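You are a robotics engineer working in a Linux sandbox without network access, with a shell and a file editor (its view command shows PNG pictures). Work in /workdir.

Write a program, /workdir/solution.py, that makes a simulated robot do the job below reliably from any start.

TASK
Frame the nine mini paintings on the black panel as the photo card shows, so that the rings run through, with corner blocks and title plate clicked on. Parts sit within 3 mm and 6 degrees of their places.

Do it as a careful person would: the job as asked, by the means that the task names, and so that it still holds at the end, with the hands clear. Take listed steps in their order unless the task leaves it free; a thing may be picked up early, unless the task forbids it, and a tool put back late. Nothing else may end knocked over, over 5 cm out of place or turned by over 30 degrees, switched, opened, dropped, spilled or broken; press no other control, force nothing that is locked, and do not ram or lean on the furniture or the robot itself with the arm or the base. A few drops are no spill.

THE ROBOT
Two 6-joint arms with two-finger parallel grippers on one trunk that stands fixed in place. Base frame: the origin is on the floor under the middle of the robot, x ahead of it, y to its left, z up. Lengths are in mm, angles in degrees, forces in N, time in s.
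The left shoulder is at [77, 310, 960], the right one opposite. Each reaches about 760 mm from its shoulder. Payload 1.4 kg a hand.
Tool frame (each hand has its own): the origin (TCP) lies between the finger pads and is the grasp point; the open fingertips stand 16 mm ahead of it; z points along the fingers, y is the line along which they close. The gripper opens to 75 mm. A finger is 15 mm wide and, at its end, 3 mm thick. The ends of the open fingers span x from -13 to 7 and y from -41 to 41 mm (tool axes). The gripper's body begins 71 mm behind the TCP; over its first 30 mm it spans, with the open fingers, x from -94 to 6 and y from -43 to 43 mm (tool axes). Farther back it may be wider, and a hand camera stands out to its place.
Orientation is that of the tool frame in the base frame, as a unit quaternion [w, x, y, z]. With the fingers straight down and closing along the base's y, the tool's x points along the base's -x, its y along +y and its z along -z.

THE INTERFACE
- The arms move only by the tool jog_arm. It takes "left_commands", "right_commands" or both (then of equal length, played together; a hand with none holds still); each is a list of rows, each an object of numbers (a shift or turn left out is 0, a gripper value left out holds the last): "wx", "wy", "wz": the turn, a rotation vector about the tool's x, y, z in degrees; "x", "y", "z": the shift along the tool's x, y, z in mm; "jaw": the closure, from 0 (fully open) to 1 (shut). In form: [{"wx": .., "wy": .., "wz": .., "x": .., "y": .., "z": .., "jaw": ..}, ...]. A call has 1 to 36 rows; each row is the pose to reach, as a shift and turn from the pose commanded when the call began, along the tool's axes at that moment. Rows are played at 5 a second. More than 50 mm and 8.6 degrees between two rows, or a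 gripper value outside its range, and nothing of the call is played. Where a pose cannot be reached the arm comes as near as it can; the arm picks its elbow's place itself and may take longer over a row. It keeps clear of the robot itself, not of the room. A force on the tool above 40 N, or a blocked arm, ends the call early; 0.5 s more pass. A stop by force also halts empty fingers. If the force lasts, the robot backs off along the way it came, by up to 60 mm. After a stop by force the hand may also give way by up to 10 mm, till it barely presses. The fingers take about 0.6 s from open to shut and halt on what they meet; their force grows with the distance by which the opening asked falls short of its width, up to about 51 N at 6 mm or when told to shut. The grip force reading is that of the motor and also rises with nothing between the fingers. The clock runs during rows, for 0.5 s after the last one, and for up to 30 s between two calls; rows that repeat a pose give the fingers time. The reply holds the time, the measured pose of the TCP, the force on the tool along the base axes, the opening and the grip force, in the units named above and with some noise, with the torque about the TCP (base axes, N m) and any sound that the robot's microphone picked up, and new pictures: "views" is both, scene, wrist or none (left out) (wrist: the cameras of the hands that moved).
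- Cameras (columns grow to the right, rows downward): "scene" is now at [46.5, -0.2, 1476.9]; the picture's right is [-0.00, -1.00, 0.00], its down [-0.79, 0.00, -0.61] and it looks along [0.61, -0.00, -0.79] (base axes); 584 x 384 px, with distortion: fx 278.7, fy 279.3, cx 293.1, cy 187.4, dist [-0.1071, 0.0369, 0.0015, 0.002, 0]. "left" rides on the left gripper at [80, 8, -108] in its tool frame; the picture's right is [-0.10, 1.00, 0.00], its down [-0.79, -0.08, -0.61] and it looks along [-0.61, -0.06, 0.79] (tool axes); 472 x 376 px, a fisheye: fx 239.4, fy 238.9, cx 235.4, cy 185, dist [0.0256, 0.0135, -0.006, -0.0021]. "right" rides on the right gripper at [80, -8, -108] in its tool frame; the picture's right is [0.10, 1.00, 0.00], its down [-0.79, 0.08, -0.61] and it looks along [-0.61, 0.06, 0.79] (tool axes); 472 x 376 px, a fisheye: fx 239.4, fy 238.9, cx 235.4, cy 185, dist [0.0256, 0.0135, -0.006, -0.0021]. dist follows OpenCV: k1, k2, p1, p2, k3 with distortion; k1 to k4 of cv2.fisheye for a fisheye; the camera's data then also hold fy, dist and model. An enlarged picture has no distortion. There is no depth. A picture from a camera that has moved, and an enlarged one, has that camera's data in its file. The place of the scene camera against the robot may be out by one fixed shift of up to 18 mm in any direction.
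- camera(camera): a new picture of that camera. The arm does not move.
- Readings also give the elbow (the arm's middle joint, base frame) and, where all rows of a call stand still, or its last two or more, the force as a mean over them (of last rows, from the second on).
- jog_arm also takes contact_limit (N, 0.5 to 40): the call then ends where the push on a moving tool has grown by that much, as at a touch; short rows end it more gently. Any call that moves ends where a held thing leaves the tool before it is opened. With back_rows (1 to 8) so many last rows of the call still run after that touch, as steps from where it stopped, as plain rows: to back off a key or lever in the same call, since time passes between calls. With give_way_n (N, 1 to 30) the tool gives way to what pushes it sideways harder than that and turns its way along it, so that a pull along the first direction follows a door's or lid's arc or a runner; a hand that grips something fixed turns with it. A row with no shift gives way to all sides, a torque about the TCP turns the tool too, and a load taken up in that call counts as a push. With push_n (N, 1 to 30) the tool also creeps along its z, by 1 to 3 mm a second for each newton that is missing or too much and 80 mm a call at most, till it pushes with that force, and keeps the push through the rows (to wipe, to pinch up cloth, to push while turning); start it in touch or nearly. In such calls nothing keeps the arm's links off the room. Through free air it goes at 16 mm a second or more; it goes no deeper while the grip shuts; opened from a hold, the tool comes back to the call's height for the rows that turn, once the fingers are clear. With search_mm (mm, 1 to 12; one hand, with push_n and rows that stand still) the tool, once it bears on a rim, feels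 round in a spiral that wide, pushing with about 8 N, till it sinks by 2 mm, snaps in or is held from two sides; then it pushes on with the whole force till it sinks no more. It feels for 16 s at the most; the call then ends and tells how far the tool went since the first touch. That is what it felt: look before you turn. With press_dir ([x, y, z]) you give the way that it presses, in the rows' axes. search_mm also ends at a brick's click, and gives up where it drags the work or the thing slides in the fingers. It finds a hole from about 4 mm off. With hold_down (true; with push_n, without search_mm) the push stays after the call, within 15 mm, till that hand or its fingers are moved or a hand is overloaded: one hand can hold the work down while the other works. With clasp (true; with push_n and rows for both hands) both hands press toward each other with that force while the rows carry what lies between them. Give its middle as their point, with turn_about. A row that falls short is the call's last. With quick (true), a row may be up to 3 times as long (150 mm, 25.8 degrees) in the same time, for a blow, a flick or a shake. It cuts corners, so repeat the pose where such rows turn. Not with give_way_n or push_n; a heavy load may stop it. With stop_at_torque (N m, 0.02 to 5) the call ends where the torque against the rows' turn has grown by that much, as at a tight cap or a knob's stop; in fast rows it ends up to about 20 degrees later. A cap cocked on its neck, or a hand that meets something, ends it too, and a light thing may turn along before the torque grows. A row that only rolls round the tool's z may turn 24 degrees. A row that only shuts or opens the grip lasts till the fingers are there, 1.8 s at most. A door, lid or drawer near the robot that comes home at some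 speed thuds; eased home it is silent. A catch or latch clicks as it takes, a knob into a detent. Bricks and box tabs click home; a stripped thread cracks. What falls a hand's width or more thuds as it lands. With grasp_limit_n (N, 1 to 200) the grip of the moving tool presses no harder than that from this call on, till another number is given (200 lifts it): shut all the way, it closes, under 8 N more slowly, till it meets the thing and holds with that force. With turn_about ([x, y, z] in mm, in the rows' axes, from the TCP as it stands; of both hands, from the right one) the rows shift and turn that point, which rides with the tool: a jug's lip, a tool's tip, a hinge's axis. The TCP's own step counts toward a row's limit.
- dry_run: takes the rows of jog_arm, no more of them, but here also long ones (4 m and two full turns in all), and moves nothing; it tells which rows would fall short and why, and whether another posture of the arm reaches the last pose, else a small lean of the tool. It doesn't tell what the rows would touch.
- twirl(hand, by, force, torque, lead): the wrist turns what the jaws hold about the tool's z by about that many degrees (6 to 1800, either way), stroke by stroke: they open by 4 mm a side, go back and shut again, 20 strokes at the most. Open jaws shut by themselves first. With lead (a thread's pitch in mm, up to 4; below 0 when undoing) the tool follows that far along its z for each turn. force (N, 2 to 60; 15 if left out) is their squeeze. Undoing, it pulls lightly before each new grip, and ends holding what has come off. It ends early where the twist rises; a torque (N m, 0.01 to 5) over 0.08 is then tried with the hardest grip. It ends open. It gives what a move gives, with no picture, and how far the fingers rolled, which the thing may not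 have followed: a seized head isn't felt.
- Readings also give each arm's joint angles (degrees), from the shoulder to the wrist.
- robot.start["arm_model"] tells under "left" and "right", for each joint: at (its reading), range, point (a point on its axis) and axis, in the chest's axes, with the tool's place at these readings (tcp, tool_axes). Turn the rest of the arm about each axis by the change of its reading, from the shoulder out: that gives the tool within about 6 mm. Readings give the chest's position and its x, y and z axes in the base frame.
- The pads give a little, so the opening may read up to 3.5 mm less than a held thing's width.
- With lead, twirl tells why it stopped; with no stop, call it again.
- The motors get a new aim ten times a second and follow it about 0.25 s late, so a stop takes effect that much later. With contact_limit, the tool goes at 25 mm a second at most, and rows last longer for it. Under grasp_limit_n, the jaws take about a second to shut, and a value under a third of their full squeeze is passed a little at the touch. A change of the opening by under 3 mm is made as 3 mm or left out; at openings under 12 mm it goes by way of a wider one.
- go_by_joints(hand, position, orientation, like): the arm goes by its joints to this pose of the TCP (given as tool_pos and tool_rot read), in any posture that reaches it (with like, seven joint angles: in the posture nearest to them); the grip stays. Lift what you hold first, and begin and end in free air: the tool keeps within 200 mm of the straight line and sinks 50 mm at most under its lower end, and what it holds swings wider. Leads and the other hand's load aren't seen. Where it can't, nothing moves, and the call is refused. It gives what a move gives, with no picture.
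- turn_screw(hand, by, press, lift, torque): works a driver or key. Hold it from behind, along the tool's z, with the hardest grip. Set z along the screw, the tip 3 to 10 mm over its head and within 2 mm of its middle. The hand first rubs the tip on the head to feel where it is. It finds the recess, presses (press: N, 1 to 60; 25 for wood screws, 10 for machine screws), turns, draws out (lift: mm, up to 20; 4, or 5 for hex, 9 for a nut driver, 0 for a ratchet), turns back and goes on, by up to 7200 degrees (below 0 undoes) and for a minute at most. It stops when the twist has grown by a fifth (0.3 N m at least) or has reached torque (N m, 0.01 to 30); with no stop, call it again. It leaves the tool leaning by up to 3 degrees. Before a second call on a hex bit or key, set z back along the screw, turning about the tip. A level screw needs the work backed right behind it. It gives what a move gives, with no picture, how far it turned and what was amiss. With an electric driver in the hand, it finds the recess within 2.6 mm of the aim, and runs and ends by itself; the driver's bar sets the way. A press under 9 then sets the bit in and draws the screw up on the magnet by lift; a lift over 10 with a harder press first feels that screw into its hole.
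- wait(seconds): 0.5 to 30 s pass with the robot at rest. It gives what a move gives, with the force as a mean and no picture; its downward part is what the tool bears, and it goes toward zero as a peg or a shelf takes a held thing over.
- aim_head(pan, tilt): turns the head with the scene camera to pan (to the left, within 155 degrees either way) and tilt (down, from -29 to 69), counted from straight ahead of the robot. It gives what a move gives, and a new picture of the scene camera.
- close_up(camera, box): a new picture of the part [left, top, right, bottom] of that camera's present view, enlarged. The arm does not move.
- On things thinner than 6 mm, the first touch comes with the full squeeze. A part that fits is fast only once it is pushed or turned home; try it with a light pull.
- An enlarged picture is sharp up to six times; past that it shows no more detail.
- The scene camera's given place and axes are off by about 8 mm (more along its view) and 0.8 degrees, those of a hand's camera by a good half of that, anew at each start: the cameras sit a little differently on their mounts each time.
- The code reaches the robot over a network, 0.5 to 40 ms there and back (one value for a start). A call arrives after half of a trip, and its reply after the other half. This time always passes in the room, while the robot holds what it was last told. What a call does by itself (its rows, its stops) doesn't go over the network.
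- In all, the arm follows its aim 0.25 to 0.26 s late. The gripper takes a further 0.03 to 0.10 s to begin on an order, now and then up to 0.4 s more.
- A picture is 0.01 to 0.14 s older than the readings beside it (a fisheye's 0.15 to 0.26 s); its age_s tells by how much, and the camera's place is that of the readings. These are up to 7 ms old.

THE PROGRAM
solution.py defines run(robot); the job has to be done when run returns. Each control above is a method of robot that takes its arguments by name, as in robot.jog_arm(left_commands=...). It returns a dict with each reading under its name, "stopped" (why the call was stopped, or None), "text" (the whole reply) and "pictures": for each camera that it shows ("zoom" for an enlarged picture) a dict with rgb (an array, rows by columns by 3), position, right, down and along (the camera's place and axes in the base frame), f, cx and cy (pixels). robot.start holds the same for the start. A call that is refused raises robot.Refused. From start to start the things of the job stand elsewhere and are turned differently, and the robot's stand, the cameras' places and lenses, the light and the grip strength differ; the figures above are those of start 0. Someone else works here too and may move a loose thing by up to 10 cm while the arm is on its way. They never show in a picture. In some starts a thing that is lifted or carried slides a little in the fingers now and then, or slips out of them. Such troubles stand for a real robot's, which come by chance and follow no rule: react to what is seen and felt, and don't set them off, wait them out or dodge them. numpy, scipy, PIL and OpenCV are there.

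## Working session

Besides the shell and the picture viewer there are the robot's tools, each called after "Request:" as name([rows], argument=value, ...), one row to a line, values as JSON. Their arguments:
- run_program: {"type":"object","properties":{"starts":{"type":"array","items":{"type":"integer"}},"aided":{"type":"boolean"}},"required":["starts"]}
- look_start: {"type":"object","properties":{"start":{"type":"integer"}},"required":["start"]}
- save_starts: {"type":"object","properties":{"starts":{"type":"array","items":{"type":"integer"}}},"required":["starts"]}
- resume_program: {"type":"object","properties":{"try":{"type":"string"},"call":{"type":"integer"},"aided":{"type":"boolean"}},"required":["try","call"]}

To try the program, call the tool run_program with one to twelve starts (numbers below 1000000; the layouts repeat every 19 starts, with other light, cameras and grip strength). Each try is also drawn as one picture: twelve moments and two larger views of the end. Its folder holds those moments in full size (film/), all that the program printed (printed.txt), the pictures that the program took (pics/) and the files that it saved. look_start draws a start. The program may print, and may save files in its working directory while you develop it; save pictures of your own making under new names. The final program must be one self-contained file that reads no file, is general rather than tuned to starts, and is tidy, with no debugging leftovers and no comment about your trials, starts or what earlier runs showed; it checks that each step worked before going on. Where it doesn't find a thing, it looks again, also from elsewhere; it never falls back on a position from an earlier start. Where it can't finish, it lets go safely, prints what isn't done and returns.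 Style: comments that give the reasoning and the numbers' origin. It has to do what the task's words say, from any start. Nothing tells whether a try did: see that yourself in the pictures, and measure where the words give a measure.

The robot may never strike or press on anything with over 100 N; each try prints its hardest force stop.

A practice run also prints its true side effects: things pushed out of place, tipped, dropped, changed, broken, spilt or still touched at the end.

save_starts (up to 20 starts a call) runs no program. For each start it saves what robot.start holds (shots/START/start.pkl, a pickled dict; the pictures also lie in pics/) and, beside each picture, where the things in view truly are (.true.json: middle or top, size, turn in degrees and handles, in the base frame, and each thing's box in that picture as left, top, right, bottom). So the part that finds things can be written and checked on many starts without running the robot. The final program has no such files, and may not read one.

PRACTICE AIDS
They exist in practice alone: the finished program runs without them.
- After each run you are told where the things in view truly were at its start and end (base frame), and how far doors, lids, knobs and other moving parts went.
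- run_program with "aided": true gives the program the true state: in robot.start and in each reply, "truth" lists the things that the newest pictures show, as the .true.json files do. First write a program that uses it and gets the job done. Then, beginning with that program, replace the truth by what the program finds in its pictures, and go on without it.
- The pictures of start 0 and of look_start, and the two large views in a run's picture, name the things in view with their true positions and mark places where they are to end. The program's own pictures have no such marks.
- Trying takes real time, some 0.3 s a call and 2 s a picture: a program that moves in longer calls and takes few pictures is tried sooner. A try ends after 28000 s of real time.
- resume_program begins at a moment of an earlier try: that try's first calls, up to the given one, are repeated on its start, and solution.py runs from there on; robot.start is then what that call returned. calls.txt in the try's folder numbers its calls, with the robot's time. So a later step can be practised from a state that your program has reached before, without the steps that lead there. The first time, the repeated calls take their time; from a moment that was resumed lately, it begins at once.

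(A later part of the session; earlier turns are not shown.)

Request:
run_program(starts=[41])

```text
start 41: the program crashed; ended at 302 s after 182 calls; force stops 0; side effects: none; picture: runs/011_start41/film.png
truly, at the start (base frame, mm): backing panel middle [506.0, -80.0, 754.0], turned -90.0 degrees; mini painting middle [504.0, 136.0, 757.0], turned 15.0 degrees; mini painting middle [344.0, 395.0, 753.0], turned -161.0 degrees; mini painting middle [496.0, 338.0, 757.0], turned -76.0 degrees; mini painting middle [592.0, 111.0, 757.0], turned -37.0 degrees; mini painting middle [359.0, 293.0, 757.0], turned 9.0 degrees; mini painting middle [623.0, 339.0, 754.0], turned 138.0 degrees; mini painting middle [304.0, -64.0, 748.0], turned 140.0 degrees; mini painting middle [380.0, 168.0, 757.0], turned -94.0 degrees; mini painting middle [456.0, 226.0, 757.0], turned 86.0 degrees; frame rail middle [474.0, -256.0, 762.0], turned -2.0 degrees; frame rail middle [532.0, -456.0, 762.0], turned 7.0 degrees; frame rail middle [470.0, -355.0, 762.0], turned -2.0 degrees; frame rail middle [468.0, -405.0, 762.0], turned -2.0 degrees; corner block middle [326.0, -543.0, 757.0], turned -70.0 degrees; corner block middle [508.0, -553.0, 757.0], turned -11.0 degrees
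truly, at the end (base frame, mm): backing panel middle [506.0, -80.0, 754.0], turned -90.0 degrees; mini painting middle [504.0, 136.0, 757.0], turned 15.0 degrees; mini painting middle [344.0, 395.0, 753.0], turned -161.0 degrees; mini painting middle [496.0, 338.0, 757.0], turned -76.0 degrees; mini painting middle [592.0, 111.0, 757.0], turned -37.0 degrees; mini painting middle [359.0, 293.0, 757.0], turned 9.0 degrees; mini painting middle [623.0, 339.0, 754.0], turned 138.0 degrees; mini painting middle [304.0, -64.0, 748.0], turned 140.0 degrees; mini painting middle [380.0, 168.0, 757.0], turned -94.0 degrees; mini painting middle [456.0, 226.0, 757.0], turned 86.0 degrees; frame rail middle [474.0, -256.0, 762.0], turned -2.0 degrees; frame rail middle [532.0, -456.0, 762.0], turned 7.0 degrees; frame rail middle [470.0, -355.0, 762.0], turned -2.0 degrees; frame rail middle [468.0, -405.0, 762.0], turned -2.0 degrees; corner block middle [326.0, -543.0, 757.0], turned -70.0 degrees; corner block middle [508.0, -553.0, 757.0], turned -11.0 degrees
Traceback (most recent call last):
  File "solution.py", line 2093, in run
    try: _run(Rec(robot))
         ~~~~^^^^^^^^^^^^
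  File "solution.py", line 2115, in _run
    a.jog(a.route(upright((200,side*500,950),side*40),a.points(),0))
    ~~~~~^^^^^^^^^^^^^^^^^^^^^^^^^^^^^^^^^^^^^^^^^^^^^^^^^^^^^^^^^^^
  File "solution.py", line 768, in jog
    self.take(self.robot.jog_arm(**{self.name + '_commands': rows}, **options))
              ~~~~~~~~~~~~~~~~~~^^^^^^^^^^^^^^^^^^^^^^^^^^^^^^^^^^^^^^^^^^^^^^
  File "solution.py", line 2039, in f
    r=getattr(s._r,n)(**k); _CLK[0]=r.get('clock',_CLK[0])
Refused: row 1 steps farther than a row can; nothing moved
```

```bash
cd /workdir; ls; wc -l src/*.py dev/dbg.py; cat build.sh; ls runs | tail -5
```

```text
build.sh
dev
pics
runs
shots
solution.py
src
start0
view
   243 src/10_geometry.py
   141 src/15_models.py
   221 src/20_vision.py
   257 src/30_arm.py
    71 src/40_card.py
   360 src/45_bench.py
   246 src/50_plan.py
    56 src/55_head.py
   318 src/60_hands.py
    94 src/70_job.py
    76 dev/dbg.py
  2083 total
#!/bin/sh
# ./build.sh      -> final solution.py ; ./build.sh dbg -> with tracing
cd /workdir
python3 - "$@" <<'P'
import glob,sys
s='\n\n'.join(open(f).read().strip('\n')+'\n' for f in sorted(glob.glob('src/*.py')))
if len(sys.argv)>1:
    s+='\n\nimport time,pickle\n'+open('dev/dbg.py').read()
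    for f in sys.argv[2:]: s+='\n'+open(f).read()
open('solution.py','w').write(s)
P
008_start36
008_start37
009_start41
010_start41
011_start41
```

```bash
cd /workdir; cat src/10_geometry.py src/15_models.py
```

```text
import functools
import itertools
import math

import cv2
import numpy as np
from scipy.optimize import linear_sum_assignment, linprog
from scipy.spatial.transform import Rotation

# ----------------------------------------------------------------------------
# Rigid motions. Poses are 4 x 4 matrices, lengths mm, angles degrees.
# ----------------------------------------------------------------------------

X_AXIS, Y_AXIS, Z_AXIS = np.eye(3)


def pose(rotation=None, position=(0, 0, 0)):
    result = np.eye(4)
    if rotation is not None:
        result[:3, :3] = rotation
    result[:3, 3] = position
    return result


def inverse(frame):
    back = frame[:3, :3].T
    return pose(back, -back @ frame[:3, 3])


def rotation(vector):
    return cv2.Rodrigues(np.radians(np.asarray(vector, float)))[0]


def rotation_vector(matrix):
    return np.degrees(Rotation.from_matrix(matrix[:3, :3]).as_rotvec())


def shift(x=0.0, y=0.0, z=0.0):
    return pose(None, (x, y, z))


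def turn(x=0.0, y=0.0, z=0.0):
    return pose(rotation((x, y, z)))


def turn_about(vector, pivot):
    matrix = rotation(vector)
    return pose(matrix, pivot - matrix @ pivot)


def transform(frame, points):
    """Points in a frame's axes as points outside it; a stack of frames gives a stack of results."""
    if frame.ndim > 2:
        return points @ np.swapaxes(frame[..., :3, :3], -1, -2) + frame[..., None, :3, 3]
    return np.asarray(points, float) @ frame[:3, :3].T + frame[:3, 3]


def length(vector):
    return float(np.linalg.norm(vector))


def unit(vectors):
    return vectors / np.maximum(np.linalg.norm(vectors, axis=-1, keepdims=True), 1e-9)


def angle_between(a, b):
    return math.degrees(math.acos(np.clip(unit(a) @ unit(b), -1, 1)))


def turn_onto(a, b):
    """Rotation vector of the shortest turn from direction a to direction b."""
    return unit(np.cross(a, b)) * angle_between(a, b)


def apart(a, b):
    """Distance and angle between two poses."""
    cosine = (np.trace(a[:3, :3].T @ b[:3, :3]) - 1) / 2
    return length(a[:3, 3] - b[:3, 3]), math.degrees(math.acos(np.clip(cosine, -1, 1)))


def blend(a, b, share):
    vector = rotation_vector(a[:3, :3].T @ b[:3, :3])
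    return pose(a[:3, :3] @ rotation(share * vector), a[:3, 3] + share * (b[:3, 3] - a[:3, 3]))


def heading(direction):
    return math.degrees(math.atan2(direction[1], direction[0]))


# ----------------------------------------------------------------------------
# Shapes: unions of convex solids. One model serves to find a thing's edges in
# a picture, to tell what hides what, and to keep the hands clear of things.
# ----------------------------------------------------------------------------

def rectangle(x, y, z, centre=(0, 0)):
    return np.array([[centre[0] + sx * x / 2, centre[1] + sy * y / 2, z]
                     for sx, sy in ((-1, -1), (1, -1), (1, 1), (-1, 1))])


def circle(diameter, z, centre=(0, 0), corners=12):
    angles = np.arange(corners) * 2 * np.pi / corners
    # The polygon is drawn to the circle's area, so that it is not seen smaller.
    radius = diameter / 2 / math.sqrt(np.sinc(2 / corners))
    return np.column_stack([centre[0] + radius * np.cos(angles),
                            centre[1] + radius * np.sin(angles), np.full(corners, z)])


class Solid:
    """A convex solid through a stack of like polygons, grown by `rounding`.

    `weight` and `creases` tell how much its outline and its inner edges count in
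    a fit; `seams` names the polygons where it only joins another solid.
    """

    def __init__(self, rings, rounding=0.0, creases=0.5, weight=1.0, seams=()):
        self.rings, self.seams, self.corners = rings, seams, np.vstack(rings)
        self.rounding, self.creases, self.weight = rounding, creases, weight
        n, top = len(rings[0]), len(rings) - 1
        faces = [list(range(n)), list(range(top * n, top * n + n))]
        faces += [[k * n + i, k * n + (i + 1) % n, (k + 1) * n + (i + 1) % n, (k + 1) * n + i]
                  for k in range(top) for i in range(n)]
        self.middle = self.corners.mean(axis=0)
        self.radius = np.linalg.norm(self.corners - self.middle, axis=1).max() + rounding
        planes, sides = [], {}
        for index, face in enumerate(faces):
            points = self.corners[face]
            normal = unit(np.cross(points, np.roll(points, -1, axis=0)).sum(axis=0))
            if normal @ (points[0] - self.middle) < 0:
                normal = -normal
            planes.append([*normal, (points @ normal).max() + rounding])
            for a, b in zip(face, face[1:] + face[:1]):
                sides.setdefault((min(a, b), max(a, b)), []).append(index)
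        self.planes = np.array(planes)
        self.edges = np.array([[*ends, *both] for ends, both in sides.items()
                               if ends[0] // n != ends[1] // n or ends[0] // n not in seams])

    def distance(self, points):
        """Lower bound of the distance to the solid; below zero inside it."""
        return (points @ self.planes[:, :3].T - self.planes[:, 3]).max(axis=1)

    def crossed(self, eye, points, margin):
        """Which lines of sight from the eye to the points run through the solid."""
        ahead = (points - eye) @ self.planes[:, :3].T
        room = self.planes[:, 3] + margin - self.planes[:, :3] @ eye
        share = room / np.where(np.abs(ahead) < 1e-9, 1e-9, ahead)
        enter = np.where(ahead <= -1e-9, share, 0).max(axis=1)
        leave = np.where(ahead > -1e-9, share, 1).min(axis=1)
        return enter < leave

    def moved(self, frame, weight):
        return Solid([transform(frame, ring) for ring in self.rings], self.rounding, self.creases, weight, self.seams)

    def hull(self):
        """Corners of the solid with its rounding."""
        return self.corners + self.rounding * np.sign(self.corners - self.middle)


def block(x, y, bottom, top, centre=(0, 0), rounding=0.0, **style):
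    x, y = x - 2 * rounding, y - 2 * rounding
    return Solid([rectangle(x, y, bottom + rounding, centre), rectangle(x, y, top - rounding, centre)],
                 rounding, **style)


class Shape:
    """`lengthwise` is the weight of the edges along x: lowered, a long thing's ends still count."""

    def __init__(self, *solids, lengthwise=1.0):
        self.solids = solids
        self.corners = np.vstack([s.hull() for s in solids])
        self.middles = np.array([s.middle for s in solids])
        self.radii = np.array([s.radius for s in solids])
        self.ends = np.vstack([s.corners[s.edges[:, :2]] for s in solids])
        self.sides = np.vstack([s.planes[s.edges[:, 2:]] for s in solids])
        self.owners = np.repeat(np.arange(len(solids)), [len(s.edges) for s in solids])
        self.style = np.array([[s.rounding, s.creases, s.weight] for s in solids])[self.owners]
        self.style[np.abs(unit(self.ends[:, 1] - self.ends[:, 0])[:, 0]) > 0.9, 2] *= lengthwise

    def distance(self, points, beyond=30.0):
        """Distance of each point to the shape, cut off at `beyond`."""
        result = np.full(len(points), beyond)
        low, high = points.min(axis=0), points.max(axis=0)
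        gaps = np.linalg.norm(self.middles - np.clip(self.middles, low, high), axis=1) - self.radii
        for index in np.flatnonzero(gaps < beyond):
            result = np.minimum(result, self.solids[index].distance(points))
        return result

    def hides(self, eye, points, margin, owners=None):
        """Which points the shape hides from the eye. No solid hides the points that it owns."""
        result = np.zeros(len(points), bool)
        rays, offsets = unit(points - eye), self.middles - eye
        miss = (offsets ** 2).sum(axis=1) - np.maximum(rays @ offsets.T, 0) ** 2
        near = miss < (self.radii + 2 * abs(margin)) ** 2
        if owners is not None:
            near[np.arange(len(points)), owners] = False
        for index in np.flatnonzero(near.any(axis=0)):
            some = np.flatnonzero(near[:, index])
            result[some] |= self.solids[index].crossed(eye, points[some], margin)
        return result

    def skin(self, spacing):
        """Points along all edges."""
        points = []
        for solid in self.solids:
            for a, b in solid.hull()[solid.edges[:, :2]]:
                points.append(np.linspace(a, b, math.ceil(length(b - a) / spacing) + 1))
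        return np.unique(np.vstack(points).round(3), axis=0)

    def edges_seen(self, eye, spacing):
        """Points on the edges that face the eye, `spacing` radians apart.

        Gives the points, the edges' directions, their weights, whether they
        belong to a solid's outline, and the direction out of that solid.
        """
        middles = self.ends.mean(axis=1)
        sight = unit(eye - middles)
        facing = np.einsum('ijk,ik->ij', self.sides[:, :, :3], sight)
        outline = (facing > 0).sum(axis=1) == 1
        # A crease is only told from the outline while both of its faces are some
        # way from edge-on, and only shows where they meet at a good angle.
        bend = (self.sides[:, 0, :3] * self.sides[:, 1, :3]).sum(axis=1)
        crease = (facing > 0.12).all(axis=1) & (bend < 0.9) & (self.style[:, 1] > 0)
        keep = np.flatnonzero((outline | crease) & (self.style[:, 2] > 0))
        spans = self.ends[keep, 1] - self.ends[keep, 0]
        seen = (np.linalg.norm(np.cross(spans, sight[keep]), axis=1)
                / np.linalg.norm(eye - middles[keep], axis=1))
        counts = np.clip(np.round(seen / spacing), seen > spacing / 5, 80).astype(int)
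        which = np.repeat(np.arange(len(keep)), counts)
        shares = (np.arange(len(which)) - np.repeat(np.cumsum(counts) - counts, counts) + 0.5) / counts[which]
        edge = keep[which]
        points = self.ends[edge, 0] + shares[:, None] * spans[which]
        along = unit(spans[which])
        between = unit(self.sides[edge, :, :3].sum(axis=1))
        across = unit(np.cross(along, eye - points))
        across *= np.sign((across * between).sum(axis=1, keepdims=True) + 1e-9)
        rim = outline[edge]
        points += self.style[edge, :1] * np.where(rim[:, None], across, between)
        weights = self.style[edge, 2] * np.where(rim, 1, self.style[edge, 1])
        free = np.ones(len(points), bool)
        if len(self.solids) > 1:
            free = ~self.hides(eye, points + 0.3 * across + 0.6 * unit(eye - points), 0.0, self.owners[edge])
        return points[free], along[free], weights[free], rim[free], across[free]


# ----------------------------------------------------------------------------
# The kit's dimensions, measured on close-ups. A part's origin is the middle of
# its underside; the panel's is on its face under the middle pad, with x to the
# right and y to the top of the picture as the card shows it.
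# ----------------------------------------------------------------------------

PANEL_THICKNESS = 11.6
BOARD_THICKNESS = 9.0
PITCH = 64.0            # between the pads
PLINTH_TOP = 7.5        # a painting rests here
BOSS_TOP = 16.4
FRAME_LINE = 111.0      # from the middle to the rails and corner blocks
RAIL_PEGS = 60.0
PEG_TOP = 11.6
PLATE_LINE = -145.0
PLATE_PEGS = 25.0
PLATE_PEG_TOP = 7.0
CELLS = [(column, row) for row in (1, 0, -1) for column in (-1, 0, 1)]


def peg(centre, diameter, top):
    return Solid([circle(diameter, 0, centre), circle(diameter, top - 1.2, centre),
                  circle(diameter - 2.4, top, centre)], creases=0)


def panel_shape():
    solids = [block(256, 288, -PANEL_THICKNESS, 0, (0, -16), rounding=0.8)]
    for cell in CELLS:
        centre = np.array(cell) * PITCH
        solids.append(block(41.4, 41.4, 0, PLINTH_TOP, centre))
        solids.append(Solid([rectangle(32.8, 32.8, PLINTH_TOP, centre), rectangle(32.8, 32.8, 14, centre),
                             rectangle(29, 29, BOSS_TOP, centre)], creases=0.3))
    for a, b in itertools.product((-1, 1), repeat=2):
        for x, y in ((FRAME_LINE, FRAME_LINE), (RAIL_PEGS, FRAME_LINE), (FRAME_LINE, RAIL_PEGS)):
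            solids.append(peg((a * x, b * y), 7.5, PEG_TOP))
    solids += [peg((a * PLATE_PEGS, PLATE_LINE), 5.5, PLATE_PEG_TOP) for a in (-1, 1)]
    return Shape(*solids)


PANEL = panel_shape()
BOARD = Shape(block(260, 300, 0, BOARD_THICKNESS))


class Kind:
    """A kind of part.

    `same` is the turn about its upright axis after which it fits its seat again;
    `entry` how high the boss or peg stands over that seat. `lyings` are the other
    ways in which it can lie; `drops` the ways to let go of it and how it then lies.
    """

    def __init__(self, name, shape, seats, same, entry, squeeze, clicks=False, lyings=(), drops=()):
        self.name, self.shape, self.seats, self.same = name, shape, seats, same
        self.entry, self.squeeze, self.clicks = entry, squeeze, clicks
        self.size = np.ptp(shape.corners, axis=0)
        self.middle = np.array([0, 0, self.size[2] / 2])
        self.skin = shape.skin(4.0)
        self.lyings = [turn(x=angle) for angle in (0, *lyings)]
        self.drops = [(turn(x=held), turn(x=rest)) for held, rest in ((0, 0), *drops)]


PAINTING = Kind('painting', Shape(block(50, 50, 0, 16, rounding=1.5, creases=0.4)),
                [shift(PITCH * column, PITCH * row, PLINTH_TOP) for column, row in CELLS],
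                same=360, entry=BOSS_TOP - PLINTH_TOP, squeeze=25)
# A rail, 20 wide and 26 high, falls back on its foot from a lean of under atan(20 / 26) = 38 degrees.
RAIL = Kind('rail', Shape(block(195, 20, 0, 26, rounding=0.8), lengthwise=0.3),
            [turn(z=90 * k) @ shift(y=FRAME_LINE) for k in range(4)],
            same=180, entry=PEG_TOP, squeeze=40, lyings=[90], drops=[(29, 0), (90, 90), (130, 90)])
# On its side a corner block rests on the edges of its cap and of its stem, 8 degrees off level.
CORNER = Kind('corner block', Shape(block(26, 26, 0, 27, seams=(1,)),
                                    block(34, 34, 26.5, 35, rounding=2.0, creases=0.2)),
              [turn(z=90 * k) @ shift(FRAME_LINE, FRAME_LINE) for k in range(4)],
              same=90, entry=PEG_TOP, squeeze=30, clicks=True, lyings=[82, 180], drops=[(82, 82)])
PLATE = Kind('title plate', Shape(block(80, 22, 0, 9.5), lengthwise=0.6), [shift(y=PLATE_LINE)],
             same=360, entry=PLATE_PEG_TOP, squeeze=30, clicks=True)
KINDS = (PAINTING, PLATE, CORNER, RAIL)


class Part:
    """One part: where it is, which picture of the card it bears, and which seat it sits on."""

    def __init__(self, kind, frame, cell=None):
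        self.kind, self.shape, self.pose, self.cell = kind, kind.shape, frame, cell
        self.seat, self.failures = None, []

    def middle(self):
        return transform(self.pose, self.kind.middle)

    def __str__(self):
        return self.kind.name if self.cell is None else f'{self.kind.name} {self.cell + 1}'


# ----------------------------------------------------------------------------
# The gripper in its tool frame, from its data sheet and from pictures of it.
# ----------------------------------------------------------------------------

FULL_OPENING = 75.0
FINGER_TIP = 16.0
FINGER_FRONT = 5.5      # the fingers' straight edge, which faces the camera
# Sections of a finger: z, its back edge in x, its thickness.
FINGER = [(-66, -100, 34), (-44, -54, 21), (-28, -37, 14.1), (-12.2, -28, 7.5), (FINGER_TIP, -7.5, 2.9)]


def slab(x0, x1, y0, y1, z):
    return rectangle(x1 - x0, abs(y1 - y0), z, ((x0 + x1) / 2, (y0 + y1) / 2))


def finger_solids(opening):
    solids = []
    for side in (-1, 1):
        rings = [slab(back, FINGER_FRONT, side * opening / 2, side * (opening / 2 + thick), z)
                 for z, back, thick in FINGER]
        solids += [Solid(rings[0:2], weight=0), Solid(rings[1:3], weight=0),
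                   Solid(rings[2:4], creases=0, seams=(0, 1)), Solid(rings[3:5], creases=0, seams=(0,))]
    return solids


def gripper_shape(opening):
    """The fingers and the carriage behind them: what a hand's camera sees of it."""
    return Shape(*finger_solids(opening), block(114, max(opening + 76, 100), -104, -66, (-45, 0), weight=0))


def gripper_points(opening):
    """Points on the gripper, its camera and the wrist, dense at the fingertips."""
    heights, backs, thicks = np.array(FINGER).T
    points = []
    for z in (16, 12, 8, 3, -3, -10, -18, -28, -40, -53, -66):
        back, thick = np.interp(z, heights, backs), np.interp(z, heights, thicks) + 1
        for x in np.linspace(back, FINGER_FRONT + 1, 4 if z > 0 else 6):
            points += [(x, side * (opening / 2 + y), z) for side in (-1, 1) for y in (0, thick)]
    half = max(opening / 2 + 38, 50)
    points += itertools.product(np.linspace(-102, 10, 6), np.linspace(-half, half, 7), (-68, -100))
    for z, radius in ((-135, 32), (-170, 34), (-205, 45), (-245, 45)):
        points += list(circle(2 * radius, z, (-44.5, 0), 8))
    # The camera is a 28 mm cube behind its lens, leaning by 38 degrees, on a stalk.
    cube = np.array(list(itertools.product((-14, 0, 14), (-22, 0, 22), (-14, 14))))
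    points += list(transform(shift(90, 0, -122) @ turn(y=-38), cube))
    points += [(x, 0, -122) for x in (10, 35, 60)]
    return np.array(points, float)
```

```bash
cd /workdir; cat src/20_vision.py
```

```text
# ----------------------------------------------------------------------------
# Pictures, and fitting a shape's edges to them.
# ----------------------------------------------------------------------------

def given_pose(picture):
    """The camera pose that comes with a picture."""
    u, _, vt = np.linalg.svd(np.array([picture['right'], picture['down'], picture['along']]).T)
    return pose(u @ vt, picture['position'])


def sample(image, pixels):
    flat = pixels.reshape(-1, 2).astype(np.float32)
    rows = -(-len(flat) // 1024)
    padded = np.zeros((rows * 1024, 2), np.float32)
    padded[:len(flat)] = flat
    values = cv2.remap(image, padded.reshape(rows, 1024, 2), None, cv2.INTER_LINEAR,
                       borderMode=cv2.BORDER_REPLICATE)
    return values.reshape(rows * 1024, -1)[:len(flat)].reshape(*pixels.shape[:-1], -1)


class View:
    """A picture, its lens, the camera's pose, and the robot's own parts in it."""

    def __init__(self, picture, camera, screens=()):
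        self.image = picture['rgb'].astype(np.float32)
        self.height, self.width = self.image.shape[:2]
        self.f = picture['f']
        self.focal = np.array([picture['f'], picture.get('fy', picture['f'])])
        self.centre = np.array([picture['cx'], picture['cy']])
        self.lens, self.dist = picture.get('model'), picture.get('dist')
        self.camera = camera
        self.screens = list(screens)  # (shape, pose in the camera's frame, margin)
        self.slopes = {}

    def project(self, points):
        local = transform(inverse(self.camera), points)
        flat = local[..., :2] / np.maximum(local[..., 2:], 1e-3)
        square = np.minimum((flat ** 2).sum(axis=-1, keepdims=True), 1e6)
        if self.lens == 'fisheye':
            radius = np.sqrt(square) + 1e-9
            angle = np.minimum(np.arctan(radius), 1.35)
            flat = flat / radius * angle * np.polyval([*self.dist[3::-1], 1], angle ** 2)
        elif self.lens:
            flat = flat * (1 + self.dist[0] * square + self.dist[1] * square ** 2)
        return flat * self.focal + self.centre

    def rays(self, pixels):
        """Lines of sight through pixels of a picture without distortion."""
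        flat = (np.asarray(pixels, float) - self.centre) / self.focal
        return np.concatenate([flat, np.ones_like(flat[..., :1])], axis=-1) @ self.camera[:3, :3].T

    def on_level(self, pixels, z):
        rays, eye = self.rays(pixels), self.camera[:3, 3]
        return eye + rays * (z - eye[2]) / np.minimum(rays[..., 2:], -1e-3)

    def inside(self, pixels, border=3):
        result = ((pixels >= border) & (pixels <= (self.width - 1 - border, self.height - 1 - border))).all(axis=-1)
        if self.lens == 'fisheye':  # its corners are dark beyond about one radian
            result &= np.linalg.norm((pixels - self.centre) / self.focal, axis=-1) < 1.0
        return result

    def hidden(self, points, others=()):
        """Which points lie behind the robot's parts or the (shape, pose) pairs in `others`."""
        eye = self.camera[:3, 3]
        screens = [(s, self.camera @ p, m) for s, p, m in self.screens] + [(s, p, 0.0) for s, p in others]
        result = np.zeros(len(points), bool)
        if len(points):
            # Stopping short keeps a point from being hidden by what it rests on.
            short = points + 1.5 * unit(eye - points)
            for shape, frame, margin in screens:
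                back = inverse(frame)
                result |= shape.hides(transform(back, eye), transform(back, short), margin)
        return result

    def outline(self, shape, frame):
        """The pixels that a shape covers."""
        mask = np.zeros((self.height, self.width), np.uint8)
        for solid in shape.solids:
            corners = np.clip(self.project(transform(frame, solid.hull())), -3000, 3000)
            cv2.fillConvexPoly(mask, cv2.convexHull(np.round(corners * 8).astype(np.int32)), 1, shift=3)
        return mask > 0

    def flat(self, frame, width, height, step):
        """The colours of a rectangle about a frame's origin, with its y upward."""
        x, y = (np.arange(step / 2 - side / 2, side / 2, step) for side in (width, height))
        points = transform(frame, np.dstack([*np.meshgrid(x, -y), np.zeros((len(y), len(x)))]))
        pixels = self.project(points)
        blur = max(0.4 * length(pixels[0, 1] - pixels[0, 0]), 0.3)
        return sample(cv2.GaussianBlur(self.image, (0, 0), blur), pixels)

    def slope(self, blur):
        """Colour gradients, scaled so that a step of one grey level gives one."""
        if blur not in self.slopes:
            smooth = cv2.GaussianBlur(self.image, (0, 0), blur)
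            scale = math.sqrt(2 * np.pi * (blur ** 2 + 1)) / 8
            self.slopes[blur] = [cv2.Sobel(smooth, -1, dx, 1 - dx, scale=scale) for dx in (1, 0)]
        return self.slopes[blur]


class Edges:
    """The points on a shape's edges that one view should show."""

    def __init__(self, view, shape, frame, others, spacing=6.0, border=3):
        eye = transform(inverse(frame), view.camera[:3, 3])
        points, along, weights, rim, out = shape.edges_seen(eye, spacing / view.f)
        world = transform(frame, points)
        keep = view.inside(view.project(world), border)
        keep &= (world - view.camera[:3, 3]) @ view.camera[:3, 2] > 10
        keep[keep] = ~view.hidden(world[keep], others)
        self.view, self.points, self.weights, self.rim = view, world[keep], weights[keep], rim[keep]
        self.pixels = view.project(self.points)
        self.tangents = unit(view.project(self.points + 0.1 * along[keep] @ frame[:3, :3].T) - self.pixels)
        self.normals = self.tangents[:, ::-1] * (1, -1)
        outward = view.project(self.points + 0.1 * out[keep] @ frame[:3, :3].T) - self.pixels
        self.normals *= np.sign((self.normals * outward).sum(axis=1, keepdims=True) + 1e-12)

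    def steps(self, reach):
        """Colour steps across the edges: their offsets in pixels and their clearness, 0 to 1."""
        offsets = np.arange(-reach - 2, reach + 3)
        line = self.pixels[:, None] + offsets[None, :, None] * self.normals[:, None]
        strips = np.stack([line + k * self.tangents[:, None] for k in (-2, -1, 0, 1, 2)])
        colours = sample(self.view.image, strips).mean(axis=0)
        change = np.linalg.norm(colours[:, 2:] - colours[:, :-2], axis=2)
        before, here, after = change[:, :-2], change[:, 1:-1], change[:, 2:]
        peak = (here > before) & (here >= after) & self.view.inside(line[:, 2:-2], 1)
        fine = 0.5 * (before - after) / np.minimum(before - 2 * here + after, -1e-6)
        # The grain gives steps of about 6 levels. Sharpening puts a weak echo two
        # pixels beside each strong step; it is no edge.
        echo = here < 0.4 * cv2.dilate(here, np.ones((1, 7), np.uint8))
        clear = here ** 2 / (here ** 2 + 14.0 ** 2)
        return offsets[2:-2] + np.clip(fine, -0.5, 0.5), np.where(peak & ~echo, clear, 0)

    def jacobian(self, pivot):
        """Pixels across each edge for a shift (mm) and a turn about the pivot (degrees)."""
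        by_shift = np.column_stack([((self.view.project(self.points + 0.05 * axis) - self.pixels)
                                     * self.normals).sum(axis=1) / 0.05 for axis in np.eye(3)])
        return np.hstack([by_shift, np.radians(np.cross(self.points - pivot, by_shift))])


class Fit:
    """A fitted pose, the share of its edges that was found, and how sure it is."""

    def __init__(self, frame, support=0.0, count=0, covariance=None):
        self.pose, self.support, self.count = frame, support, count
        self.covariance = np.eye(6) * 1e4 if covariance is None else covariance


def refine(shape, frame, views, spread, others=(), reaches=(10, 5, 3, 3), pivot=None, prior=None):
    """Moves a shape until its edges lie on the pictures' edges.

    `spread` holds how far the prior pose may be off: three shifts and three
    turns about the pivot, along the base axes.
    """
    prior = frame if prior is None else prior
    anchor = transform(inverse(prior), prior[:3, 3] if pivot is None else pivot)
    stiffness = np.diag(1 / np.asarray(spread, float) ** 2)
    result = Fit(frame)
    for reach in reaches:
        seen = [e for e in (Edges(v, shape, frame, others) for v in views) if len(e.points)]
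        if sum(len(e.points) for e in seen) < 8:
            return Fit(frame)
        centre = transform(frame, anchor)
        jacobian = np.vstack([e.jacobian(centre) for e in seen])
        weights = np.concatenate([e.weights for e in seen])
        offsets, clear = (np.vstack(part) for part in zip(*(e.steps(reach) for e in seen)))
        drift = np.r_[centre - transform(prior, anchor), rotation_vector(frame[:3, :3] @ prior[:3, :3].T)]
        step, rows = np.zeros(6), np.arange(len(weights))
        for width in np.geomspace(reach / 1.5, max(0.8, reach / 5), 7):
            misses = offsets - (jacobian @ step)[:, None]
            votes = clear * np.exp(-0.5 * (misses / width) ** 2)
            best = votes.argmax(axis=1)
            # Neighbouring points err together, so each counts as 1.5 px of error.
            trust = weights * votes[rows, best] / max(1.5, width) ** 2
            normal = jacobian.T @ (jacobian * trust[:, None]) + stiffness
            step += np.linalg.solve(normal, jacobian.T @ (trust * misses[rows, best]) - stiffness @ (drift + step))
        frame = shift(*step[:3]) @ turn_about(step[3:], centre) @ frame
        found = (clear * np.exp(-0.5 * ((offsets - (jacobian @ step)[:, None]) / 1.2) ** 2)).max(axis=1)
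        result = Fit(frame, float(weights @ found / weights.sum()), len(weights), np.linalg.inv(normal))
    return result


def edge_scores(view, pixels, normals, weights, blur):
    """Mean clearness of the edges across the normals, for each row of pixels."""
    across, down = (sample(s, pixels) for s in view.slope(blur))
    nx, ny = normals[..., :1], normals[..., 1:]
    right = ((across * nx + down * ny) ** 2).sum(axis=-1)
    wrong = ((across * ny - down * nx) ** 2).sum(axis=-1)
    clear = right / (right + 3 * wrong + 25.0 ** 2) * view.inside(pixels, 1)
    return clear @ weights / weights.sum()


def slide_guesses(shape, frame, view, others, angle, count=3, rolls=(0,), scales=(1,)):
    """Poses that lay the shape on edges when it is slid over the picture by up to `angle`."""
    edges = Edges(view, shape, frame, others, spacing=9.0, border=0)
    if len(edges.points) < 8:
        return [frame]
    some = slice(None, None, 1 + len(edges.points) // 160)
    points, normals, weights = edges.points[some], edges.normals[some], edges.weights[some]
    eye, middle = view.camera[:3, 3], points.mean(axis=0)
    ray = unit(middle - eye)
    first = unit(np.cross(ray, view.camera[:3, 1]))
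    second = np.cross(ray, first)
    stride = max(angle / 10, math.degrees(2.5 / view.f))
    blur = round(min(5.0, max(1.5, 0.6 * math.radians(stride) * view.f)))
    ticks = np.arange(-math.ceil(angle / stride), math.ceil(angle / stride) + 1) * stride
    grid = np.array([(a, b) for a in ticks for b in ticks if math.hypot(a, b) <= angle + stride / 2])
    swings = Rotation.from_rotvec(np.radians(grid @ [first, second])).as_matrix()
    found = []
    for roll, scale in itertools.product(rolls, scales):
        change = shift(*(middle - eye) * (scale - 1)) @ turn_about(ray * roll, eye)
        moved = np.einsum('nij,pj->npi', swings, transform(change, points) - eye) + eye
        scores = edge_scores(view, view.project(moved), normals, weights, blur)
        found += [(scores[i], grid[i], pose(swings[i], eye - swings[i] @ eye) @ change)
                  for i in np.argsort(-scores)[:25]]
    chosen = []
    for _, place, change in sorted(found, key=lambda item: -item[0]):
        if len(chosen) < count and all(length(place - other) > 1.5 * stride for other, _ in chosen):
            chosen.append((place, change))
    return [change @ frame for _, change in chosen]
```

```bash
cd /workdir; cat src/30_arm.py
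```

```text
# ----------------------------------------------------------------------------
# One arm: its kinematics, where it truly is, and its moves.
# ----------------------------------------------------------------------------

# Link lengths, from robot.start['arm_model'].
SHOULDER_OFFSET, UPPER_ARM, FOREARM, ELBOW_ZERO = 20.0, 264.0, 252.2, 13.8
WRIST_LINK, WRIST_TO_TCP = 74.0, np.array([44.6, 0.0, 166.0])


class Posture:
    """The joint angles that give a tool pose (or many), and how far they are from their limits."""

    def __init__(self, base, tool):
        self.base, self.tool = base, tool
        self.wrist = tool[..., :3, 3] - tool[..., :3, :3] @ WRIST_TO_TCP
        x, y, z = np.moveaxis(self.wrist - base, -1, 0)
        azimuth = np.arctan2(y, x)
        cos, sin = np.cos(azimuth)[..., None], np.sin(azimuth)[..., None]
        # The tool's three axes: their parts outward in the arm's plane, beside it and upward.
        out = cos * tool[..., 0, :3] + sin * tool[..., 1, :3]
        side, up = cos * tool[..., 1, :3] - sin * tool[..., 0, :3], tool[..., 2, :3]
        pitch = np.arctan2(out[..., 2], up[..., 2]) % (2 * np.pi)
        hinge = np.cos(pitch)[..., None] * out - np.sin(pitch)[..., None] * up
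        self.radius = np.hypot(x, y) - SHOULDER_OFFSET - WRIST_LINK * np.sin(pitch)
        self.height = z - WRIST_LINK * np.cos(pitch)
        self.stretch = stretch = np.hypot(self.radius, self.height)
        bend = np.arccos(np.clip((stretch ** 2 - UPPER_ARM ** 2 - FOREARM ** 2) / (2 * UPPER_ARM * FOREARM), -1, 1))
        self.lift = (np.arctan2(self.radius, self.height)
                     - np.arctan2(FOREARM * np.sin(bend), UPPER_ARM + FOREARM * np.cos(bend)))
        self.azimuth, self.pitch, self.yaw, self.roll = np.degrees(
            [azimuth, pitch, np.arcsin(np.clip(side[..., 2], -1, 1)), np.arctan2(-hinge[..., 1], hinge[..., 0])])
        flex = self.pitch - np.degrees(self.lift + bend) - ELBOW_ZERO
        # One number for the room left: degrees at a joint, or 2 mm of reach.
        self.room = np.min([(UPPER_ARM + FOREARM - stretch) / 2, (self.radius - 110) / 2, 88 - abs(flex),
                            88 - abs(self.yaw), 118 - abs(self.roll), 100 - abs(self.azimuth)], axis=0)

    def knuckle(self):
        """Where the forearm ends."""
        return self.base + rotation((0, 0, self.azimuth)) @ (SHOULDER_OFFSET + self.radius, 0, self.height)

    def error_map(self):
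        """How the tool's true pose (shift, turn) depends on the arm's error terms.

        The terms are: six joint zeros; sag of the shoulder, elbow and two wrist
        joints in proportion to their levers; the base's place; a local rest.
        """
        out, side, _ = rotation((0, 0, self.azimuth)).T
        pitch = math.radians(self.pitch)
        shoulder = self.base + SHOULDER_OFFSET * out
        elbow = shoulder + UPPER_ARM * (math.sin(self.lift) * out + math.cos(self.lift) * Z_AXIS)
        axes = np.array([Z_AXIS, side, side, side, math.cos(pitch) * out - math.sin(pitch) * Z_AXIS, self.tool[:3, 2]])
        pivots = np.array([self.base, shoulder, elbow, self.knuckle(), self.wrist, self.wrist])
        joints = np.vstack([np.radians(np.cross(axes, self.tool[:3, 3] - pivots)).T, axes.T])
        levers = [self.radius / 400 - 1, (pivots[3] - elbow) @ out / 250 - 1,
                  math.sin(pitch), math.sin(math.radians(self.yaw))]
        return np.hstack([joints, joints[:, 1:5] * levers, np.eye(6)[:, :3], np.eye(6)])


def tool_between(base, first, last, share):
    """A tool pose on the way between two postures, with each wrist joint turning evenly."""
    def mix(a, b):
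        return a + share * (b - a)
    knuckle = mix(first.knuckle(), last.knuckle())
    link = rotation((0, 0, heading(knuckle - base)))
    # The straight way is bent outward where it would pass close by the shoulder.
    knuckle += link[:, 0] * max(0, min(first.radius, last.radius, 260) + SHOULDER_OFFSET - (knuckle - base) @ link[:, 0])
    link = link @ rotation((0, mix(first.pitch, last.pitch), 0))
    axes = link @ rotation((-mix(first.yaw, last.yaw), 0, 0)) @ rotation((0, 0, mix(first.roll, last.roll)))
    position = knuckle + WRIST_LINK * link[:, 2] + axes @ WRIST_TO_TCP
    position[2] = max(position[2], mix(first.tool[2, 3], last.tool[2, 3]))
    return pose(axes, position)


def nudged(frame, twist):
    return pose(rotation(twist[3:]) @ frame[:3, :3], frame[:3, 3] + twist[:3])


def twist_between(start, end):
    return np.r_[end[:3, 3] - start[:3, 3], rotation_vector(end[:3, :3] @ start[:3, :3].T)]


class Arm:
    """Poses given to an arm are true ones; it allows for its own errors."""

    # Spread of the error terms: the readings are said to be some mm and 2 to 6 degrees off.
    LOCAL_SPREAD = np.array([1.5, 1.5, 1.5, 0.4, 0.4, 0.4])
    ERROR_SPREAD = np.r_[1, 1, 1, 2.5, 2.5, 2.5, 0.6, 0.6, 1, 1, 12, 12, 8, LOCAL_SPREAD]

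    def __init__(self, robot, name):
        self.robot, self.name = robot, name
        start = robot.start
        points = start['arm_model'][name]['point']
        self.base = np.array([points[0][0], points[0][1], points[1][2]]) + start['chest position']
        self.errors = np.zeros(len(self.ERROR_SPREAD))
        self.doubt = np.diag(self.ERROR_SPREAD ** 2)
        self.take(start)
        self.command = self.reading.copy()
        picture = start['pictures'][name]
        self.mount = inverse(self.reading) @ given_pose(picture)
        self.lens = View(picture, np.eye(4))
        self.load = self.hold = None  # the part in the fingers, and its pose in the tool frame

    def take(self, reply):
        w, x, y, z = reply[self.name + '_tool_rot']
        self.reading = pose(Rotation.from_quat([x, y, z, w]).as_matrix(), reply[self.name + '_tool_pos'])
        self.opening = reply[self.name + '_grip_width']
        self.force = np.array(reply[self.name + '_wrist_force'])
        self.reply = reply

    # Where the tool truly is.

    def error_at(self, reading):
        return Posture(self.base, reading).error_map() @ self.errors

    def tool(self):
        return nudged(self.reading, self.error_at(self.reading))

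    def as_read(self, tool):
        reading = tool
        for _ in range(3):
            reading = nudged(tool, -self.error_at(reading))
        return reading

    def spread(self):
        slopes = Posture(self.base, self.reading).error_map()
        return np.sqrt(np.diag(slopes @ self.doubt @ slopes.T))

    def learn(self, tool, covariance):
        """Kalman update of the error terms with a seen tool pose. Gives the weighted surprise."""
        slopes = Posture(self.base, self.reading).error_map()
        weights = np.linalg.inv(slopes @ self.doubt @ slopes.T + covariance)
        surprise = weights @ (twist_between(self.reading, tool) - slopes @ self.errors)
        self.errors += self.doubt @ slopes.T @ surprise
        self.doubt -= self.doubt @ slopes.T @ weights @ slopes @ self.doubt
        return surprise

    def forget(self, distance, angle):
        """Play in the joints makes the local rest fade with every move."""
        keep = np.ones(len(self.errors))
        keep[-6:] = 0.9 * math.exp(-distance / 120 - angle / 40)
        self.errors *= keep
        self.doubt *= np.outer(keep, keep)
        self.doubt[-6:, -6:] += np.diag((1 - keep[-6:] ** 2) * self.LOCAL_SPREAD ** 2)

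    def points(self, opening=None):
        """Points on the hand and on what it holds."""
        points = gripper_points(self.opening if opening is None else opening)
        return np.vstack([points, transform(self.hold, self.load.kind.skin)]) if self.load else points

    # Moves.

    def jog(self, commands, opening=None, **options):
        """Plays commanded poses, one a row. Tells whether they ran to their end."""
        before = self.reading
        for first in range(0, len(commands), 36):
            rows = []
            for command in commands[first:first + 36]:
                step = inverse(self.command) @ command
                rows.append(dict(zip(('x', 'y', 'z', 'wx', 'wy', 'wz'),
                                     map(float, [*step[:3, 3], *rotation_vector(step)]))))
                if opening is not None:
                    rows[-1]['jaw'] = float(np.clip(1 - opening / FULL_OPENING, 0, 1))
            self.take(self.robot.jog_arm(**{self.name + '_commands': rows}, **options))
            self.command = command
            if self.reply['stopped'] or 'push_n' in options:
                self.command = self.reading.copy()
                break
        self.forget(*apart(before, self.reading))
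        return not (commands and self.reply['stopped'])

    @staticmethod
    def paced(way, step):
        """Poses along way(share) in rows of `step` mm or 7.5 degrees, easing in and out."""
        shares = np.linspace(0, 1, 21)
        poses = [way(share) for share in shares]
        rows = np.cumsum([0] + [max(d / step, a / 7.5, 1e-6) for d, a in map(apart, poses, poses[1:])])
        count = math.ceil(rows[-1] + (rows[-1] > 1.5))
        marks = np.clip((np.arange(1, count + 1) - 0.5) / (count - 1), 0, 1) if count > 2 \
            else np.arange(1, count + 1) / count
        return [way(np.interp(mark * rows[-1], rows, shares)) for mark in marks]

    def line(self, start, end, step):
        return [] if max(apart(start, end)) < 0.02 else self.paced(lambda share: blend(start, end, share), step)

    def in_reach(self, command):
        posture = Posture(self.base, command)
        excess = max(0.0, posture.stretch - UPPER_ARM - FOREARM + 3)
        return shift(*rotation((0, 0, posture.azimuth))[:, 0] * -excess) @ command

    def route(self, tool, points, level, retreat=0.0):
        """Commands that take the tool up till its points are above the level, across, and down.

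        With `retreat` the crossing is made that much nearer to the shoulder.
        """
        start, end = self.reading, self.as_read(tool)
        level -= min(self.error_at(start)[2], self.error_at(end)[2])

        def raised(command):
            return self.in_reach(shift(z=max(0.0, level - transform(command, points)[:, 2].min())) @ command)

        def drawn_in(command):
            posture = Posture(self.base, command)
            back = np.clip(posture.radius - 300, 0, retreat)
            return shift(*rotation((0, 0, posture.azimuth))[:, 0] * -back) @ command

        first, last = (Posture(self.base, drawn_in(raised(command))) for command in (start, end))
        rows = self.line(start, raised(start), 25) + self.line(raised(start), first.tool, 35)
        rows += self.paced(lambda share: raised(tool_between(self.base, first, last, share)), 30 if self.load else 42)
        return rows + self.line(last.tool, raised(end), 35) + self.line(raised(end), end, 20)

    def move(self, tool, step=25, opening=None, **options):
        """A straight move. It is taken from where the tool is, not from where it was sent."""
        end = self.as_read(tool)
        self.command = self.reading.copy()
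        return self.jog(self.line(self.command, end, step), opening, **options)

    def grip(self, opening, rows=1, **options):
        return self.jog([self.command] * rows, opening, **options)

    # Its camera.

    def screens(self, load=False, margin=1.5):
        back = inverse(self.mount)
        result = [(gripper_shape(self.opening), back, margin)]
        if load and self.load:
            result.append((self.load.shape, back @ self.hold, margin))
        return result

    def find_fingers(self):
        """The fingers' fit in the camera's picture, by which it tells where it sits: up to 10 mm off."""
        picture = self.close_up(np.array(list(itertools.product([0], (-42, 42), (-30, 20)))))
        fingers, view = Shape(*finger_solids(self.opening)), View(picture, self.mount)
        guesses = [guess for scale in (0.9, 0.94, 0.98, 1.02, 1.06, 1.1)
                   for guess in slide_guesses(fingers, np.eye(4), view, (), 5, 1, scales=[scale])]
        return max((refine(fingers, guess, [view], [5, 5, 5, 0.4, 0.4, 0.4], pivot=self.mount[:3, 3], prior=np.eye(4))
                    for guess in guesses), key=lambda fit: fit.support)

    def close_up(self, points, border=12):
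        """An enlarged picture that holds these points of the tool frame, as far as the camera sees them."""
        # A picture is a quarter of a second old, and the soft arm needs as long again to come to rest.
        self.take(self.robot.wait(seconds=0.5))
        pixels = self.lens.project(transform(inverse(self.mount), points))
        box = box_around(pixels, border, self.lens, least=80)
        return self.robot.close_up(camera=self.name, box=box)['pictures']['zoom']

    def view(self, picture, load=False):
        return View(picture, self.tool() @ self.mount, self.screens(load))


def box_around(pixels, border, view, least):
    size = np.array([view.width, view.height])
    low, high = np.clip(pixels.min(axis=0) - border, 0, size), np.clip(pixels.max(axis=0) + border, 0, size)
    half = np.maximum(high - low, least) / 2
    middle = np.clip((low + high) / 2, half, size - half)
    return [int(value) for value in (*(middle - half), *(middle + half))]
```

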